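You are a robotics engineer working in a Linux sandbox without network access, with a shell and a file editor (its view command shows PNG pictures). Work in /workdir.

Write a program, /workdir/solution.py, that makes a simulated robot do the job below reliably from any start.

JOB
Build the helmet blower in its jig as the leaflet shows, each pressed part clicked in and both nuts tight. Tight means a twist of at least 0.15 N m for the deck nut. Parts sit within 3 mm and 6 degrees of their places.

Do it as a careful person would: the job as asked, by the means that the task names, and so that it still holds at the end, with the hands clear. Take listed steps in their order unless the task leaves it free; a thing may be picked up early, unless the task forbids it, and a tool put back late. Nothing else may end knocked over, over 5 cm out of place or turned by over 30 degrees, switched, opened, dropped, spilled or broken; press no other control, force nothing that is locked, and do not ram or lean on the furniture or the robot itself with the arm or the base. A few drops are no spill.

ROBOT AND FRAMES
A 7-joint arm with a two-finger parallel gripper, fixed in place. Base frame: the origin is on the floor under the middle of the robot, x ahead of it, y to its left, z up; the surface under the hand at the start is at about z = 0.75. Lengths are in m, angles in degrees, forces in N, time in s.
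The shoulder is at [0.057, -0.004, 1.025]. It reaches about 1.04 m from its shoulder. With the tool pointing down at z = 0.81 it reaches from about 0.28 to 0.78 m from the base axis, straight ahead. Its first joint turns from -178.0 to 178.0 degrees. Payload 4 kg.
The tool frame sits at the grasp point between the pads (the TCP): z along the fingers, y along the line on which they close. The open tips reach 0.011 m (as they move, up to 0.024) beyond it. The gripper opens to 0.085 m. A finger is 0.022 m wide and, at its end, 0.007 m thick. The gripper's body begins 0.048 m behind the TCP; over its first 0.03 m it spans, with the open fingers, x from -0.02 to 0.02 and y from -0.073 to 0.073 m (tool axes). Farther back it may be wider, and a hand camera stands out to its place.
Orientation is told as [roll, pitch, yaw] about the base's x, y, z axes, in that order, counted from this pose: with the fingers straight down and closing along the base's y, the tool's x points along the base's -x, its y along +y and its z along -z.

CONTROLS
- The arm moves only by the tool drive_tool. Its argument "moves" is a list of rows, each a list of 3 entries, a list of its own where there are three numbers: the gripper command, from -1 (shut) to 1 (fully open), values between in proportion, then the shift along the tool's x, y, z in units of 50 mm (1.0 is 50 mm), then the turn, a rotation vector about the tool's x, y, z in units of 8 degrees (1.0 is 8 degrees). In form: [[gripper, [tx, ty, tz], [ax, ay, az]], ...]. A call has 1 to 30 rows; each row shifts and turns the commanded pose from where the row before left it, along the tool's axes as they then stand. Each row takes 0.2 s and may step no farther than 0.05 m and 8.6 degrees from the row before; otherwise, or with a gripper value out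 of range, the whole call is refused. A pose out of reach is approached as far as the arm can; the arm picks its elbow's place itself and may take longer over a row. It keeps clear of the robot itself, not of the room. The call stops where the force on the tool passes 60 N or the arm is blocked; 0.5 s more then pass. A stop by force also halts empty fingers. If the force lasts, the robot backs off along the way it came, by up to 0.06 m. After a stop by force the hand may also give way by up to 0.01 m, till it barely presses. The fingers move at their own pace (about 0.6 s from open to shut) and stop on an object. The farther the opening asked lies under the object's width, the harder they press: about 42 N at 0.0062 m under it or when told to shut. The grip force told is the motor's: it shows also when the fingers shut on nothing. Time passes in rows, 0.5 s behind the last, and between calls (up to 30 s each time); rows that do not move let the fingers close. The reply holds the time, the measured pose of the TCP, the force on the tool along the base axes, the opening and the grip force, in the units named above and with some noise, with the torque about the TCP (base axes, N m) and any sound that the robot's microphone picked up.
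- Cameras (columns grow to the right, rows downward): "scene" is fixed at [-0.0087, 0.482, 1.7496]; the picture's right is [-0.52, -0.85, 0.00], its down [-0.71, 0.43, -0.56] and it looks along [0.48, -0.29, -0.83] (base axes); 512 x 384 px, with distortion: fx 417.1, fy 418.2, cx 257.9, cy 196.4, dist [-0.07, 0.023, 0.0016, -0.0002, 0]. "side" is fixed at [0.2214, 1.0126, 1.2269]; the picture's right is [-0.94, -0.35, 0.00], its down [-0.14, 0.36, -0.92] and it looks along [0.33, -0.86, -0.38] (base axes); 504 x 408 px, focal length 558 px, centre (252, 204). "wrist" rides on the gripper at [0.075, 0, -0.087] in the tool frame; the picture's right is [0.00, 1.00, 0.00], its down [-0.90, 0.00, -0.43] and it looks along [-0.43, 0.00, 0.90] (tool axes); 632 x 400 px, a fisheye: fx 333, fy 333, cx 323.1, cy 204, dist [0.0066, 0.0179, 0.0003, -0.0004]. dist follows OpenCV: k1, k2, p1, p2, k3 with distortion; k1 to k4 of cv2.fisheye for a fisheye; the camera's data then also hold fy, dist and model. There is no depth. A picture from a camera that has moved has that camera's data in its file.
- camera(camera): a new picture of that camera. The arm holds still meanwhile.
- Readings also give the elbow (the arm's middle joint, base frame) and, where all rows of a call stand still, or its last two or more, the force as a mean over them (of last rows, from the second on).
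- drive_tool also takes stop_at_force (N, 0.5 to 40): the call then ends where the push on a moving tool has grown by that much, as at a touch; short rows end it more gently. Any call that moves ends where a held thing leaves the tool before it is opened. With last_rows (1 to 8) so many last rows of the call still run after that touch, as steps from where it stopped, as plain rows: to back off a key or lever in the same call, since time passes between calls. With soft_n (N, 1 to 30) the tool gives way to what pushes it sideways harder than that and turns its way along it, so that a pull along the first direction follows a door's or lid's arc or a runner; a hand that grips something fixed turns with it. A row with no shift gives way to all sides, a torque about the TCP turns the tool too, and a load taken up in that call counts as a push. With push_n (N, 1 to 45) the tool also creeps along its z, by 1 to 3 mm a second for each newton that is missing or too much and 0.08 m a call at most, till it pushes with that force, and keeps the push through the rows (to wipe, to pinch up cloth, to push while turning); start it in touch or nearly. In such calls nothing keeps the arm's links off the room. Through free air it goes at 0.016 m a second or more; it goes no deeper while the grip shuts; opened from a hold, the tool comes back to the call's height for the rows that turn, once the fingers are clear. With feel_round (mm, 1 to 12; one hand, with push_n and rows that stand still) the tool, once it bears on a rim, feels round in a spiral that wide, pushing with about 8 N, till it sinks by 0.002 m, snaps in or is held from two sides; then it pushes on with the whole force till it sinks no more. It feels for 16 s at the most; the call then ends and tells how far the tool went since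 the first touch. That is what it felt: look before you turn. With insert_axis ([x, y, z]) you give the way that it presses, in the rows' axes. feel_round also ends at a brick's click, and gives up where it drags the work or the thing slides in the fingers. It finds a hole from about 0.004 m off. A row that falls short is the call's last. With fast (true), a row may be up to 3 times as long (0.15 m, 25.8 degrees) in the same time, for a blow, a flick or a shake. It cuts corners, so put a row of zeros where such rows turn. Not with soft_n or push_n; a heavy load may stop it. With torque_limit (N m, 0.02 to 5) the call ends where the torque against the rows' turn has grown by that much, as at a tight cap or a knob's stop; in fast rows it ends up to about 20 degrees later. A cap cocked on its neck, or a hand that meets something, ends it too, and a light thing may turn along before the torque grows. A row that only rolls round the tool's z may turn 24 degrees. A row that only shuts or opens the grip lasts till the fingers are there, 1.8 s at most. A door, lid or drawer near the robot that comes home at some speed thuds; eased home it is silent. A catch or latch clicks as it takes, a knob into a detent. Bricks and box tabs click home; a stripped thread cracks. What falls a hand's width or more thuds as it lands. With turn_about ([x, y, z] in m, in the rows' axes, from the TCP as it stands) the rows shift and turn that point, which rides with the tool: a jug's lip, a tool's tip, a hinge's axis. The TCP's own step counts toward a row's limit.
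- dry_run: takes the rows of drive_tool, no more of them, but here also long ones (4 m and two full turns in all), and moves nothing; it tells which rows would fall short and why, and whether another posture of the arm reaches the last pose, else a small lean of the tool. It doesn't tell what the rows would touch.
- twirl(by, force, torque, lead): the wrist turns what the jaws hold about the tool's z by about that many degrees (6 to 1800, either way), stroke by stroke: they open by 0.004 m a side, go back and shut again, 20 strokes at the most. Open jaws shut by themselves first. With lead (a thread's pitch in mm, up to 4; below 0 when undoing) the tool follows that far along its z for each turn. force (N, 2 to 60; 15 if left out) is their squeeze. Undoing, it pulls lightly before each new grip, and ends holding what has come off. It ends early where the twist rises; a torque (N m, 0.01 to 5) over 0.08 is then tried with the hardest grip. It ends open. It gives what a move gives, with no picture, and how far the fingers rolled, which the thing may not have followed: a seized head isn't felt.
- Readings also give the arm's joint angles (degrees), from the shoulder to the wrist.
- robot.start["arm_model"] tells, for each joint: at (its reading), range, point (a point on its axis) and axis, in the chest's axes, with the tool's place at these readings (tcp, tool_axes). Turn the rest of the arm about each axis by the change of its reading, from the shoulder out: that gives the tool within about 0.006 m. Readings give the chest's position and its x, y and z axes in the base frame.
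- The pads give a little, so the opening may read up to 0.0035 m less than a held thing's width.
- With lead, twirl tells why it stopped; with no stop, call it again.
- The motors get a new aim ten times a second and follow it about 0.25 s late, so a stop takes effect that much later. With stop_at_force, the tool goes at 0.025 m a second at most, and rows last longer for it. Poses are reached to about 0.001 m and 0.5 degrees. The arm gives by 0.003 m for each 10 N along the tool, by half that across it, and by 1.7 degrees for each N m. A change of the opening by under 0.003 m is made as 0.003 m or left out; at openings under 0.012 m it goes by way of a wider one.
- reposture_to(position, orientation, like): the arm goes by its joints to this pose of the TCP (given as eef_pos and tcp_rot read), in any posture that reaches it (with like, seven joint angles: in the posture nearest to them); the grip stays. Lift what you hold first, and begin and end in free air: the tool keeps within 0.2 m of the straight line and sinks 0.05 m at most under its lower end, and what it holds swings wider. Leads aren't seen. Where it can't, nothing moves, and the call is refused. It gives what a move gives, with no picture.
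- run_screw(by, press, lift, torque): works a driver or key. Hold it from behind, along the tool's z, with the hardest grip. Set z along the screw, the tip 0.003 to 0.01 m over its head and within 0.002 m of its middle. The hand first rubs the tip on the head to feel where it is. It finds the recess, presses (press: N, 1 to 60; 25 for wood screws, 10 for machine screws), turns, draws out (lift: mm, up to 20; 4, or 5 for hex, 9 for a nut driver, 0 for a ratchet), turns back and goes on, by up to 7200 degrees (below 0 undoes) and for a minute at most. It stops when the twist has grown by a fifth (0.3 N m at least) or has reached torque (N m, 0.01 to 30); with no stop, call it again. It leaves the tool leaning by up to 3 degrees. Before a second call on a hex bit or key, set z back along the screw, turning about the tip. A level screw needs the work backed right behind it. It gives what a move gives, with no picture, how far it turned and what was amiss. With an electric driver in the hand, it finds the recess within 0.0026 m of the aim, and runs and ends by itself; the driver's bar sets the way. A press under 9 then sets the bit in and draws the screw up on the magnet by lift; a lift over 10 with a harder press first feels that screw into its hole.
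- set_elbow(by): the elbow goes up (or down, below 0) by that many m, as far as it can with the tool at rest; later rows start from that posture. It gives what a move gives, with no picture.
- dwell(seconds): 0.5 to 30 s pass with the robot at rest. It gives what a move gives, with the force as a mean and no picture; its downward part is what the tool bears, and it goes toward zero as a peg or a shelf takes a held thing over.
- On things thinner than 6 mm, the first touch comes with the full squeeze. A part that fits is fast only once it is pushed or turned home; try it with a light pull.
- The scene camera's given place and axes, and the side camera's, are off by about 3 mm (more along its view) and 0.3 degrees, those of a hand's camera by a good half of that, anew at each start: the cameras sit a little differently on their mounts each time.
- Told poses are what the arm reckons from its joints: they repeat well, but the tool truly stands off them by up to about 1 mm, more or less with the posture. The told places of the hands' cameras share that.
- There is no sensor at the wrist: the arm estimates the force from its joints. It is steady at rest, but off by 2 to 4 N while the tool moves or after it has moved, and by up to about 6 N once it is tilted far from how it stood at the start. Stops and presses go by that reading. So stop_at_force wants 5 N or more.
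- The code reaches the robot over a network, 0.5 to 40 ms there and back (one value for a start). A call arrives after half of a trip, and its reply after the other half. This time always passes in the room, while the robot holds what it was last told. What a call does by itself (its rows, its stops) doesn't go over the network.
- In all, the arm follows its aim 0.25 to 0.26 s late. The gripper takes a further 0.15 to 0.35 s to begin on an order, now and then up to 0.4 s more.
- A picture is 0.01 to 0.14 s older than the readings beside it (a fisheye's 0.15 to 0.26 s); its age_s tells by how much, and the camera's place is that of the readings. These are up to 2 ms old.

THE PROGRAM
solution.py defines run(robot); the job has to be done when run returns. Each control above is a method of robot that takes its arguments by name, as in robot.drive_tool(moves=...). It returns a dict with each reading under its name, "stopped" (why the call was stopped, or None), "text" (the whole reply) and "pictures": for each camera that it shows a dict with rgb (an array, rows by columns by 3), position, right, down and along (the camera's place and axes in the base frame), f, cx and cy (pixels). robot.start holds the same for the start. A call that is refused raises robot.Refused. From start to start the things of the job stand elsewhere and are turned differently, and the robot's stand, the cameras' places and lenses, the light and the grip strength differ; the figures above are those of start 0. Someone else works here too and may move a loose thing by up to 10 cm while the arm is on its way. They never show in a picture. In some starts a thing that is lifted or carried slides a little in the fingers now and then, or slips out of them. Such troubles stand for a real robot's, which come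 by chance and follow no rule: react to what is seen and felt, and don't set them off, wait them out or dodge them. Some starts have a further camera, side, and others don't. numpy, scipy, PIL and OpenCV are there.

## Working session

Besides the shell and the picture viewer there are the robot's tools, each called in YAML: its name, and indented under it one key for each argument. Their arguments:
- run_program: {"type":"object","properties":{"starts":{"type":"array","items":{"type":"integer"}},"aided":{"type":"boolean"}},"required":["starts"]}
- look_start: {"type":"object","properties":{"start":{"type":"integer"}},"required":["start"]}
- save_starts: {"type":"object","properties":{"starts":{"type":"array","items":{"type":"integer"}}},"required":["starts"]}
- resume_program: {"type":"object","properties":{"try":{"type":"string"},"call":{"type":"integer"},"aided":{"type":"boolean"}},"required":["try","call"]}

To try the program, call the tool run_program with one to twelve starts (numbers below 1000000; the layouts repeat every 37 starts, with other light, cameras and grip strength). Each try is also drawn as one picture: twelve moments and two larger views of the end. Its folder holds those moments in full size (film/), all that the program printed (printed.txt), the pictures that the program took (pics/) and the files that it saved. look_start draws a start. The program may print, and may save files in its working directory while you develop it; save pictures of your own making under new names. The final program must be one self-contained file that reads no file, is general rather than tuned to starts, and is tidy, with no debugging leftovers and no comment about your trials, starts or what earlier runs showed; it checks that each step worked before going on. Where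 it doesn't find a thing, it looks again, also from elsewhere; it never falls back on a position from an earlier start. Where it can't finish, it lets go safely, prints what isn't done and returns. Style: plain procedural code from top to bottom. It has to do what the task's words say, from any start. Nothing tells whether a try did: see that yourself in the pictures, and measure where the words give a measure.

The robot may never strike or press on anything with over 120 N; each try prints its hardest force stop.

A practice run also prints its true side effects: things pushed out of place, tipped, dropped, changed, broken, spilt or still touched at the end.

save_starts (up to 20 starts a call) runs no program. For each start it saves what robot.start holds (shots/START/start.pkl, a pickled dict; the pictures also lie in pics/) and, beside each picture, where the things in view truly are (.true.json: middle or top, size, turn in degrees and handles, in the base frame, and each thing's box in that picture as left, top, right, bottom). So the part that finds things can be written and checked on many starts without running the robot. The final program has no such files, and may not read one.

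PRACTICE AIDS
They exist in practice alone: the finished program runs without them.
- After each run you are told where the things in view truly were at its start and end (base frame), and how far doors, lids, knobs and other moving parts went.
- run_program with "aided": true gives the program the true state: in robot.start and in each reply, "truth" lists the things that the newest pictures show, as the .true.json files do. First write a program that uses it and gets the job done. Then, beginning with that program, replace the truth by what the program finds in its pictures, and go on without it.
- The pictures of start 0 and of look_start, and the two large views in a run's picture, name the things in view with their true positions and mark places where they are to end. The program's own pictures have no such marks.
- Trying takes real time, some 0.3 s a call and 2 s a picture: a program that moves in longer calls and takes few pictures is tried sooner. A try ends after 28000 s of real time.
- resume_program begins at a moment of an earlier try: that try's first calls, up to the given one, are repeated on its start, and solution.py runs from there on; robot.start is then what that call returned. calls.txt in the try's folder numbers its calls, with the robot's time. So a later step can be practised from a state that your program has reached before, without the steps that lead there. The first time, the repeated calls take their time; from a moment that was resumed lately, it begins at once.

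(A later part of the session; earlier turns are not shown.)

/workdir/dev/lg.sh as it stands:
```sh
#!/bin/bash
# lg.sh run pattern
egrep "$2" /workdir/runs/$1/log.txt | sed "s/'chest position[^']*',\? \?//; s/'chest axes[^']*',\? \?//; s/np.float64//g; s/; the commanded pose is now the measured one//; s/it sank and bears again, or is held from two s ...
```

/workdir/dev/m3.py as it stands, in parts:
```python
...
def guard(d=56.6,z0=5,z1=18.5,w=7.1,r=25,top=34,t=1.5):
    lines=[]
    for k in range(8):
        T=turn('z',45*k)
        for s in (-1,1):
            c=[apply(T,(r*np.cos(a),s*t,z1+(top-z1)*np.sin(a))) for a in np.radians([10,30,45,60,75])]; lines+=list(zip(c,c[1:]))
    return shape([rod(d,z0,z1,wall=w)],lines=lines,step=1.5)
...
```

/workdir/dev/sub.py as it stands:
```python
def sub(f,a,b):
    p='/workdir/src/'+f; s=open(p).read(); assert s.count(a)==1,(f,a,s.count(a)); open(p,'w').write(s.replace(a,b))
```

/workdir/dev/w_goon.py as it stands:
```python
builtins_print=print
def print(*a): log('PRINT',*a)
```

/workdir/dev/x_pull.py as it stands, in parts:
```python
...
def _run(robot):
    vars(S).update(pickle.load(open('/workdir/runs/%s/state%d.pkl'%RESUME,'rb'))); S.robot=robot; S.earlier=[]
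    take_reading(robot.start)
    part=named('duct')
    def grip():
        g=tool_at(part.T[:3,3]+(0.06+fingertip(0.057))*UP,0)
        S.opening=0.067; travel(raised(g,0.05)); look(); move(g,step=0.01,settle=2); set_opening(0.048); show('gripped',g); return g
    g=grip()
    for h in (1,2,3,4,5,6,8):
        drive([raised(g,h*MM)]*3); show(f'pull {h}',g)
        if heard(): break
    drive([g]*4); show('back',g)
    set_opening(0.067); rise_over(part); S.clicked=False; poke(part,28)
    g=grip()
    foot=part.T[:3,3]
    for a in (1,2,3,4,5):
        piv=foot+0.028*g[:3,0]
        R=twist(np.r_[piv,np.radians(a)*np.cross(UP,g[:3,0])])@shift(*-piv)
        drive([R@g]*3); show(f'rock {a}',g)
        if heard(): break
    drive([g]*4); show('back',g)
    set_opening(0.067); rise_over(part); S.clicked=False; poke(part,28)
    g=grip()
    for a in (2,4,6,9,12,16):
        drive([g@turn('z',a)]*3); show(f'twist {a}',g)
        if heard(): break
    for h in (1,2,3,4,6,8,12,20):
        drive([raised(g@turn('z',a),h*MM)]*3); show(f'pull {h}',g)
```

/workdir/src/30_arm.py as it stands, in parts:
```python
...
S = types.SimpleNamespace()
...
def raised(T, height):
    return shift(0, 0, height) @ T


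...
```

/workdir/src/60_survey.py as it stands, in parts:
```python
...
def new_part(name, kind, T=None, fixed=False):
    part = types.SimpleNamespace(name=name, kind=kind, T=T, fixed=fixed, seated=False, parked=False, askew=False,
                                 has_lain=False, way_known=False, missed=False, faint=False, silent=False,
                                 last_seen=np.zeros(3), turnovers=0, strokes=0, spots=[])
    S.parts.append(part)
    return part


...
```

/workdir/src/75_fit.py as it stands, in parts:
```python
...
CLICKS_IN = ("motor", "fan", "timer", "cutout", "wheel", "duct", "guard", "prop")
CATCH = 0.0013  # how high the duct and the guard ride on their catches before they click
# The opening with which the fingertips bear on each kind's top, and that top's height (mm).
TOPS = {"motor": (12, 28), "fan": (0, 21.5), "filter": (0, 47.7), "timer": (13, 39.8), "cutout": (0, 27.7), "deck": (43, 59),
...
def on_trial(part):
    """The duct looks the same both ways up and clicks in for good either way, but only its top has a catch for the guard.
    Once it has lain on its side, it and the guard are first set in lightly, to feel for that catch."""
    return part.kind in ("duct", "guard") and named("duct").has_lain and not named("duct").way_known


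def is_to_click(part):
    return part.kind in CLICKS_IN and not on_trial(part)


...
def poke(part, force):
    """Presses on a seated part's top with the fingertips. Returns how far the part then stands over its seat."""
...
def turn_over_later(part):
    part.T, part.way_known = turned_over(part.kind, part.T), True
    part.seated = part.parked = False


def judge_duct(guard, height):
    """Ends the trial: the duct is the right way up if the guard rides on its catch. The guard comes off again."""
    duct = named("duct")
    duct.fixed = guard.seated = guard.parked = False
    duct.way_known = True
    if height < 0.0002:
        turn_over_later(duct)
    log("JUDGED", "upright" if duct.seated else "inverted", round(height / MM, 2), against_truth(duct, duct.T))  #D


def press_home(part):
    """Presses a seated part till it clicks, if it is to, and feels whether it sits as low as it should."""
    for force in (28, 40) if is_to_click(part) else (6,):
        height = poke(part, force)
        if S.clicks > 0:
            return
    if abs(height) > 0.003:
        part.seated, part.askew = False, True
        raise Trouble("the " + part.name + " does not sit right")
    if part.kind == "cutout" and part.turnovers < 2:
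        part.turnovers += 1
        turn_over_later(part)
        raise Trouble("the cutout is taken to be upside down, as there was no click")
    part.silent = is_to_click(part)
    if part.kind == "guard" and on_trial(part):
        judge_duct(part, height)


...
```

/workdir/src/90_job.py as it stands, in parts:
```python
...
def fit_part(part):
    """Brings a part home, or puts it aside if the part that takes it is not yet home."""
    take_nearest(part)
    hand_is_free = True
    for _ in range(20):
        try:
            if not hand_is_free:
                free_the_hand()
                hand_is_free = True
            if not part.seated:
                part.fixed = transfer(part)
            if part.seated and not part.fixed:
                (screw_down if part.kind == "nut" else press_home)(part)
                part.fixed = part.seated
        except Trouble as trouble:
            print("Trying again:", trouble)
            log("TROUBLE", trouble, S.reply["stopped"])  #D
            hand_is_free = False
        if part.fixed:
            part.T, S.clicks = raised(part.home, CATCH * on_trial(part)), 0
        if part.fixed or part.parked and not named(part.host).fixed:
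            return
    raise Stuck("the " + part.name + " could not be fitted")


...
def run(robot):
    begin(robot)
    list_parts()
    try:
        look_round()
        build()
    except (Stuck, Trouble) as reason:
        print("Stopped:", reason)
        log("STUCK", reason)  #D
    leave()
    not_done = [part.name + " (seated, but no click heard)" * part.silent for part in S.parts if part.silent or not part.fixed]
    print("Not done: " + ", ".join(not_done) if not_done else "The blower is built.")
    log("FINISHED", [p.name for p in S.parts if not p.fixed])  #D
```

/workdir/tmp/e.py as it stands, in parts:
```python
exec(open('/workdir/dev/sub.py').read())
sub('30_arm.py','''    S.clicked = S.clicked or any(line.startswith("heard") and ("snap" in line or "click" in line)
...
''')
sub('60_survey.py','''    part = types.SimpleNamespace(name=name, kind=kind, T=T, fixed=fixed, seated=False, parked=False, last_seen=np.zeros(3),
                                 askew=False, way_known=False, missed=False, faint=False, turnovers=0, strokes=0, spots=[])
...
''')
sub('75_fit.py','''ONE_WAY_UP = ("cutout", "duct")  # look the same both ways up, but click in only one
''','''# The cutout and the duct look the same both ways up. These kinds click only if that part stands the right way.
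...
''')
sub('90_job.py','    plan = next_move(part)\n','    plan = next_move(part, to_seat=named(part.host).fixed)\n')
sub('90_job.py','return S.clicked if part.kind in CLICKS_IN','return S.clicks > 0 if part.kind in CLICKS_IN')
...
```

```bash
cd /workdir; for r in runs/021_*; do echo == $r; dev/lg.sh ${r#runs/} "CHECKPOINT (duct|guard)|JUDGED|touched|poked|TROUBLE|STUCK|Error|FINISHED|felt|entered|plan (duct|guard)" 200 | sed -E 's/ [0-9]+s [0-9]+r\]/]/; s/\[.chest.*\]\]., //; s/\[(-?[0-9.]+ ){5}-?[0-9.]+\] //; s/T\([^ ]* //; s/ yaw[-0-9.]*\)//' | sed -n '/CHECKPOINT duct/,$p' | cut -c1-120; done
```

```text
== runs/021_start152
[120] CHECKPOINT duct peakMB 238
[125] plan duct seat c0.6 w57 tipz60.0 m5/5 lean0/0 wrist-6/-5
[137] entered 1.4 of 15.0 [0.1, 0.8, -0.5] 0 z[0.819, 0.91] tilt0
[144] touched 0.6 [1.5, -0.3, -0.2]
[145] poked 6 0.4 [0.9, -0.2, 5.3] False 0 [] z[0.819, 0.909] tilt0
[146] CHECKPOINT guard peakMB 238
[151] plan guard seat c2.2 w57 tipz10.8 m5/5 lean0/0 wrist-4/-5
[163] entered 8.2 of 7.7 [0.2, 0.4, -0.8] 0 z[0.909, 0.946] tilt0
[166] felt 1.5 ['stopped in row 2: SANK'] 0 z[0.902, 0.94] tilt1
[173] touched 0.9 [0.3, -1.0, 1.1]
[174] poked 6 0.6 [0.5, -0.4, 6.4] False 0 [] z[0.902, 0.939] tilt0
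[175] JUDGED upright 0.56 z[0.819, 0.909] tilt0
[180] plan guard bench c2.9 w57 tipz10.8 m5/5 lean0/0 wrist-5/-2 to(240.0,-170.0,-6.0 yaw40.1 tilt0.0)
[190] CHECKPOINT duct peakMB 238
[193] touched -1.1 [-0.2, -0.2, 5.0]
[194] poked 28 -1.3 [-0.7, 0.3, 10.8] False 1 [] z[0.818, 0.908] tilt0
[197] CHECKPOINT guard peakMB 238
[202] plan guard seat c2.2 w57 tipz10.8 m5/5 lean0/0 wrist-2/-5
[214] entered 1.3 of 7.7 [1.1, 0.1, -0.4] 0 z[0.902, 0.938] tilt0
[221] touched -0.2 [0.2, 0.2, 0.5]
[222] poked 28 -0.3 [-1.1, 0.4, 6.3] False 1 [] z[0.9, 0.937] tilt0
[228] FINISHED ['motor', 'fan', 'right filter', 'left filter', 'timer', 'cutout', 'right nut', 'left nut', 'timer wheel'
== runs/021_start155
[85] CHECKPOINT duct peakMB 236
[90] plan duct bench c2.2 w57 tipz34.6 m5/5 lean42/48 wrist-36/57 to(360.0,-170.0,-6.0 yaw14.8 tilt0.0)
[105] plan duct seat c0.6 w57 tipz60.0 m5/5 lean0/0 wrist-2/-3
[117] entered 14.6 of 15.0 [0.3, -0.3, -0.9] 0 z[0.833, 0.923] tilt0
[129] touched 1.0 [0.6, 0.5, 0.1]
[130] poked 6 0.8 [0.7, 0.4, 5.9] False 0 [] z[0.819, 0.909] tilt0
[131] CHECKPOINT guard peakMB 236
[136] plan guard seat c3.6 w57 tipz10.8 m5/5 lean0/0 wrist4/-3
[148] entered 7.1 of 7.7 [-1.0, -0.5, 1.4] 0 z[0.907, 0.947] tilt3
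[151] felt 1.7 ['stopped in row 2: SANK'] 0 z[0.902, 0.941] tilt2
[158] touched 0.9 [2.2, -0.8, 3.4]
[159] poked 6 0.6 [2.1, -0.2, 8.9] False 0 [] z[0.902, 0.939] tilt0
[160] JUDGED upright 0.56 z[0.819, 0.909] tilt0
[165] plan guard bench c2.8 w57 tipz9.3 m5/5 lean0/0 wrist26/-7 to(-300.0,-170.0,-6.0 yaw34.8 tilt0.0)
[175] CHECKPOINT duct peakMB 236
[178] touched -1.3 [-1.2, 0.6, 5.3]
[179] poked 28 -1.9 [0.0, 1.6, 8.9] False 1 [] z[0.818, 0.908] tilt0
[182] CHECKPOINT guard peakMB 236
[187] plan guard seat c2.2 w57 tipz10.8 m5/5 lean0/0 wrist7/-3
[199] entered 7.4 of 7.7 [-0.2, -1.7, 0.4] 0 z[0.908, 0.944] tilt0
[209] touched -0.2 [0.1, 0.3, 3.4]
[210] poked 28 -0.3 [-0.8, 1.3, 9.3] False 1 [] z[0.9, 0.937] tilt0
[216] FINISHED ['motor', 'fan', 'right filter', 'left filter', 'timer', 'cutout', 'right nut', 'left nut', 'timer wheel'
== runs/021_start158
[84] CHECKPOINT duct peakMB 233
[89] plan duct bench c2.4 w57 tipz34.6 m5/5 lean42/48 wrist31/-68 to(180.0,-170.0,-6.0 yaw-105.0 tilt0.1)
[104] plan duct seat c0.6 w57 tipz60.0 m5/5 lean0/0 wrist6/-3
[116] entered 15.1 of 15.0 [-0.6, 0.1, 1.0] 0 z[0.833, 0.923] tilt0
[119] felt 1.4 ['stopped in row 2: SANK'] 0 z[0.819, 0.91] tilt0
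[126] touched 1.0 [1.4, 0.8, 1.0]
[127] poked 6 0.8 [-0.3, 0.8, 6.3] False 0 [] z[0.819, 0.909] tilt0
[128] CHECKPOINT guard peakMB 233
[134] plan guard seat c3.8 w57 tipz14.2 m5/5 lean22/22 wrist4/-3
[147] entered 8.1 of 7.7 [0.3, 2.2, 1.7] 0 z[0.909, 0.946] tilt0
[150] felt 1.2 ['stopped in row 2: SANK'] 0 z[0.902, 0.94] tilt1
[157] touched 1.1 [-0.7, -0.8, 1.6]
[158] poked 6 0.9 [-0.7, -0.8, 4.4] False 0 [] z[0.903, 0.939] tilt0
[159] JUDGED upright 0.91 z[0.819, 0.909] tilt0
[164] plan guard bench c2.5 w57 tipz9.3 m5/5 lean1/0 wrist-33/-9 to(180.0,-170.0,-6.0 yaw15.0 tilt0.1)
[174] CHECKPOINT duct peakMB 233
[177] touched -1.3 [-1.3, 2.1, 4.9]
[178] poked 28 -1.4 [-2.2, 3.2, 10.8] False 1 [] z[0.818, 0.908] tilt0
[181] CHECKPOINT guard peakMB 233
[186] plan guard seat c2.2 w57 tipz10.8 m5/5 lean0/0 wrist6/-3
[198] entered 8.4 of 7.7 [1.4, -1.1, -0.3] 0 z[0.908, 0.945] tilt0
[201] felt 1.8 ['stopped in row 2: SANK'] 0 z[0.901, 0.939] tilt1
[208] touched -0.1 [-1.6, 1.2, 3.9]
[209] poked 28 -0.3 [-0.2, 0.8, 6.2] False 1 [] z[0.9, 0.937] tilt0
[215] FINISHED ['motor', 'fan', 'right filter', 'left filter', 'timer', 'cutout', 'right nut', 'left nut', 'timer wheel'
== runs/021_start159
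[80] CHECKPOINT duct peakMB 236
[85] plan duct bench c2.4 w57 tipz34.6 m5/5 lean42/48 wrist41/-42 to(240.0,-170.0,-6.0 yaw-89.7 tilt0.0)
[100] plan duct seat c0.6 w57 tipz60.0 m5/5 lean0/0 wrist3/-6
[112] entered 14.5 of 15.0 [0.3, -2.3, -0.2] 0 z[0.832, 0.923] tilt0
[124] touched 0.6 [0.9, -1.9, 1.9]
[125] poked 6 0.4 [0.7, -1.7, 7.5] False 0 [] z[0.819, 0.909] tilt0
[126] CHECKPOINT guard peakMB 236
[131] plan guard seat c2.2 w57 tipz10.8 m5/5 lean0/0 wrist2/-6
[143] entered 6.7 of 7.7 [1.5, -2.0, -0.5] 0 z[0.909, 0.945] tilt0
[153] touched 0.6 [0.3, -1.6, 1.5]
[154] poked 6 0.3 [-0.2, -1.8, 8.0] False 0 [] z[0.902, 0.939] tilt0
[155] JUDGED upright 0.34 z[0.819, 0.909] tilt0
[160] plan guard bench c2.8 w57 tipz9.3 m5/5 lean0/0 wrist-21/6 to(360.0,-170.0,-6.0 yaw10.3 tilt0.0)
[170] CHECKPOINT duct peakMB 236
[173] touched -1.2 [-1.4, -2.0, 3.9]
[174] poked 28 -1.4 [-0.8, -1.6, 9.1] False 1 [] z[0.818, 0.908] tilt0
[177] CHECKPOINT guard peakMB 236
[182] plan guard seat c2.2 w57 tipz10.8 m5/5 lean0/0 wrist7/-6
[194] entered 7.8 of 7.7 [0.6, -2.2, 0.5] 0 z[0.908, 0.944] tilt0
[197] felt 1.1 ['stopped in row 2: SANK'] 0 z[0.901, 0.938] tilt0
[204] touched -0.3 [1.5, -2.9, 0.5]
[205] poked 28 -0.4 [0.2, -2.7, 6.5] False 1 [] z[0.9, 0.937] tilt0
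[211] FINISHED ['motor', 'fan', 'right filter', 'left filter', 'timer', 'cutout', 'right nut', 'left nut', 'timer wheel'
== runs/021_start163
[84] CHECKPOINT duct peakMB 233
[89] plan duct bench c3.1 w57 tipz85.4 m5/5 lean35/55 wrist-20/66 to(360.0,-230.0,-6.0 yaw15.1 tilt0.0)
[104] plan duct seat c0.6 w57 tipz60.0 m5/5 lean0/0 wrist7/2
[118] entered 14.9 of 15.0 [-0.7, 0.5, 0.9] 0 z[0.833, 0.923] tilt180
[121] felt 1.4 ['stopped in row 2: SANK'] 0 z[0.819, 0.91] tilt180
[128] touched 1.0 [0.7, 0.1, 0.8]
[129] poked 6 0.8 [-0.4, 1.0, 6.9] False 0 [] z[0.819, 0.909] tilt180
[130] CHECKPOINT guard peakMB 233
[135] plan guard bench c1.8 w57 tipz7.0 m5/5 lean0/11 wrist-46/2 to(360.0,-170.0,-6.0 yaw86.3 tilt0.0)
[150] plan guard seat c2.2 w57 tipz10.8 m5/5 lean0/0 wrist7/2
[162] entered -0.1 of 7.7 [-0.7, 1.1, 4.0] 0 z[0.901, 0.938] tilt0
[169] touched -0.4 [0.3, 1.3, 0.6]
[170] poked 6 -0.6 [0.1, 1.2, 5.9] False 0 [] z[0.901, 0.938] tilt0
[171] JUDGED inverted -0.57 z[0.819, 0.909] tilt180
[176] plan guard bench c3.4 w57 tipz10.8 m5/5 lean1/0 wrist32/2 to(360.0,-170.0,-6.0 yaw45.1 tilt0.0)
[188] CHECKPOINT duct peakMB 233
[193] plan duct bench c2.8 w57 tipz36.9 m5/5 lean55/35 wrist17/2 to(-391.9,-138.3,22.5 yaw-44.9 tilt90.0)
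[213] plan duct bench c2.2 w57 tipz22.0 m5/5 lean42/48 wrist2/61 to(-420.0,-230.0,-6.0 yaw-109.9 tilt0.0)
[228] plan duct seat c0.6 w57 tipz60.0 m5/5 lean0/0 wrist2/2
[240] entered 15.0 of 15.0 [-0.8, 0.8, -0.7] 0 z[0.833, 0.923] tilt0
[243] felt 1.4 ['stopped in row 2: SANK'] 0 z[0.819, 0.91] tilt0
[250] touched -0.2 [0.2, 1.1, 0.8]
[251] poked 28 -0.2 [0.5, 0.5, 5.8] False 1 [] z[0.818, 0.908] tilt0
[252] CHECKPOINT guard peakMB 233
[257] plan guard seat c2.2 w57 tipz10.8 m5/5 lean0/0 wrist2/2
[269] entered 7.8 of 7.7 [0.0, 1.2, 1.4] 0 z[0.908, 0.944] tilt0
[272] felt 1.1 ['stopped in row 2: SANK'] 0 z[0.902, 0.938] tilt0
[279] touched -0.1 [-0.2, 0.8, 2.8]
[280] poked 28 -0.2 [-1.2, 1.8, 7.8] False 1 [] z[0.9, 0.937] tilt0
[286] FINISHED ['motor', 'fan', 'right filter', 'left filter', 'timer', 'cutout', 'right nut', 'left nut', 'timer wheel'
== runs/021_start177
[87] CHECKPOINT duct peakMB 235
[92] plan duct bench c3.4 w57 tipz18.6 m5/5 lean35/55 wrist12/-63 to(180.0,-230.0,-6.0 yaw-104.9 tilt0.1)
[107] plan duct seat c0.6 w57 tipz60.0 m5/5 lean0/0 wrist-4/-3
[119] entered 14.7 of 15.0 [-0.4, -0.8, 0.9] 0 z[0.833, 0.923] tilt180
[122] felt 1.0 [] 0 z[0.819, 0.91] tilt179
[131] touched 1.3 [0.1, 1.0, 0.9]
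[132] poked 6 1.1 [0.4, 1.7, 5.3] False 0 [] z[0.819, 0.909] tilt180
[133] CHECKPOINT guard peakMB 235
[139] plan guard bench c2.9 w57 tipz12.1 m5/5 lean24/33 wrist-31/-4 to(240.0,-170.0,-6.0 yaw50.4 tilt0.1)
[154] plan guard seat c2.2 w57 tipz10.8 m5/5 lean0/0 wrist3/-3
[166] entered 7.6 of 7.7 [-1.9, 2.0, 1.5] 0 z[0.909, 0.946] tilt1
[169] felt 0.1 ['stopped in row 2: SANK'] 0 z[0.901, 0.938] tilt0
[176] touched -0.2 [-0.8, -0.4, 1.9]
[177] poked 6 -0.4 [-2.0, -0.1, 7.7] False 0 [] z[0.901, 0.938] tilt0
[178] JUDGED inverted -0.43 z[0.819, 0.909] tilt180
[183] plan guard bench c2.8 w57 tipz10.8 m5/5 lean0/0 wrist11/-9 to(180.0,-170.0,-6.0 yaw30.2 tilt0.1)
[193] CHECKPOINT duct peakMB 235
[198] plan duct bench c2.9 w57 tipz35.6 m5/5 lean62/28 wrist-3/-5 to(336.8,-204.0,22.5 yaw-144.8 tilt90.0)
[216] plan duct bench c2.5 w57 tipz34.6 m5/5 lean42/48 wrist-4/88 to(360.0,-230.0,-6.0 yaw-84.8 tilt0.1)
[231] plan duct seat c0.6 w57 tipz60.0 m5/5 lean0/0 wrist-1/-3
[243] entered 14.6 of 15.0 [0.5, 1.4, 0.3] 0 z[0.833, 0.923] tilt0
[246] felt 1.0 ['stopped in row 2: SANK'] 0 z[0.819, 0.91] tilt1
[253] touched 0.3 [-1.0, 3.0, 6.0]
[254] poked 28 0.2 [0.1, 1.6, 8.9] False 1 [] z[0.818, 0.908] tilt0
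[255] CHECKPOINT guard peakMB 235
[262] plan guard seat c2.2 w57 tipz10.8 m5/5 lean0/0 wrist6/-3
[274] entered 1.0 of 7.7 [-1.2, 0.9, 5.1] 0 z[0.901, 0.938] tilt0
[281] touched 0.2 [0.1, 0.7, 1.6]
[282] poked 28 0.1 [-0.2, 1.3, 6.6] False 1 [] z[0.9, 0.937] tilt0
[288] FINISHED ['motor', 'fan', 'right filter', 'left filter', 'timer', 'cutout', 'right nut', 'left nut', 'timer wheel'
```

```bash
cd /workdir; python3 - <<'E'
exec(open('dev/sub.py').read())
sub('75_fit.py','''CATCH = 0.0013  # how high the duct and the guard ride on their catches before they click
''','''CATCH = 0.0013  # how high the guard rides on the duct's catch before it clicks
''')
sub('75_fit.py','if height < 0.0002:','if height < CATCH / 2:')
sub('75_fit.py','''        height = poke(part, force)
        if S.clicks > 0:
            return
''','''        height = poke(part, force)
        part.silent = part.kind in CLICKS_IN and S.clicks < 1
        if S.clicks > 0:
            return
''')
sub('75_fit.py','''    part.silent = is_to_click(part)
    if part.kind == "guard" and on_trial(part):
        judge_duct(part, height)
''','''    if on_trial(part):
        part.T = raised(part.T, height)
        if part.kind == "guard":
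            judge_duct(part, height)
''')
sub('75_fit.py','''    part.seated = part.parked = False


def judge''','''    part.seated = part.parked = part.silent = False


def judge''')
sub('75_fit.py','duct.fixed = guard.seated = guard.parked = False','duct.fixed = guard.seated = guard.parked = guard.silent = False')
sub('90_job.py','''        if part.fixed:
            part.T, S.clicks = raised(part.home, CATCH * on_trial(part)), 0''','''        if part.fixed and not on_trial(part):
            part.T, part.silent, S.clicks = part.home, part.silent and S.clicks < 1, 0''')
E
sed -n '/^def turn_over_later/,/^def grip_nut/p' src/75_fit.py
```

```text
def turn_over_later(part):
    part.T, part.way_known = turned_over(part.kind, part.T), True
    part.seated = part.parked = part.silent = False


def judge_duct(guard, height):
    """Ends the trial: the duct is the right way up if the guard rides on its catch. The guard comes off again."""
    duct = named("duct")
    duct.fixed = guard.seated = guard.parked = guard.silent = False
    duct.way_known = True
    if height < CATCH / 2:
        turn_over_later(duct)
    log("JUDGED", "upright" if duct.seated else "inverted", round(height / MM, 2), against_truth(duct, duct.T))  #D


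def press_home(part):
    """Presses a seated part till it clicks, if it is to, and feels whether it sits as low as it should."""
    for force in (28, 40) if is_to_click(part) else (6,):
        height = poke(part, force)
        part.silent = part.kind in CLICKS_IN and S.clicks < 1
        if S.clicks > 0:
            return
    if abs(height) > 0.003:
        part.seated, part.askew = False, True
        raise Trouble("the " + part.name + " does not sit right")
    if part.kind == "cutout" and part.turnovers < 2:
        part.turnovers += 1
        turn_over_later(part)
        raise Trouble("the cutout is taken to be upside down, as there was no click")
    if on_trial(part):
        part.T = raised(part.T, height)
        if part.kind == "guard":
            judge_duct(part, height)


def grip_nut(part, wrist, squeeze):
```

```bash
cd /workdir; python3 - <<'E'
exec(open('dev/sub.py').read())
sub('75_fit.py','''        part.silent = part.kind in CLICKS_IN and S.clicks < 1
''','')
sub('75_fit.py','part.seated = part.parked = part.silent = False','part.seated = part.parked = False')
sub('75_fit.py','duct.fixed = guard.seated = guard.parked = guard.silent = False','duct.fixed = guard.seated = guard.parked = False')
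sub('90_job.py','''        if part.fixed and not on_trial(part):
            part.T, part.silent, S.clicks = part.home, part.silent and S.clicks < 1, 0''','''        if part.fixed:
            part.T = part.T if on_trial(part) else part.home
            part.clicked, S.clicks = S.clicks > 0, 0''')
sub('90_job.py','''    not_done = [part.name + " (seated, but no click heard)" * part.silent for part in S.parts if part.silent or not part.fixed]
''','''    not_done = [part.name + " (seated, but no click heard)" * part.fixed for part in S.parts
                if not part.fixed or part.kind in CLICKS_IN and not part.clicked]
''')
sub('60_survey.py','silent=False','clicked=False')
E
grep -n "silent\|caught" src/*; python3 dev/build.py w_fmt.py w_log.py w_goon.py; rm -rf src_022; cp -r src src_022
```

```text
2174 lines
```

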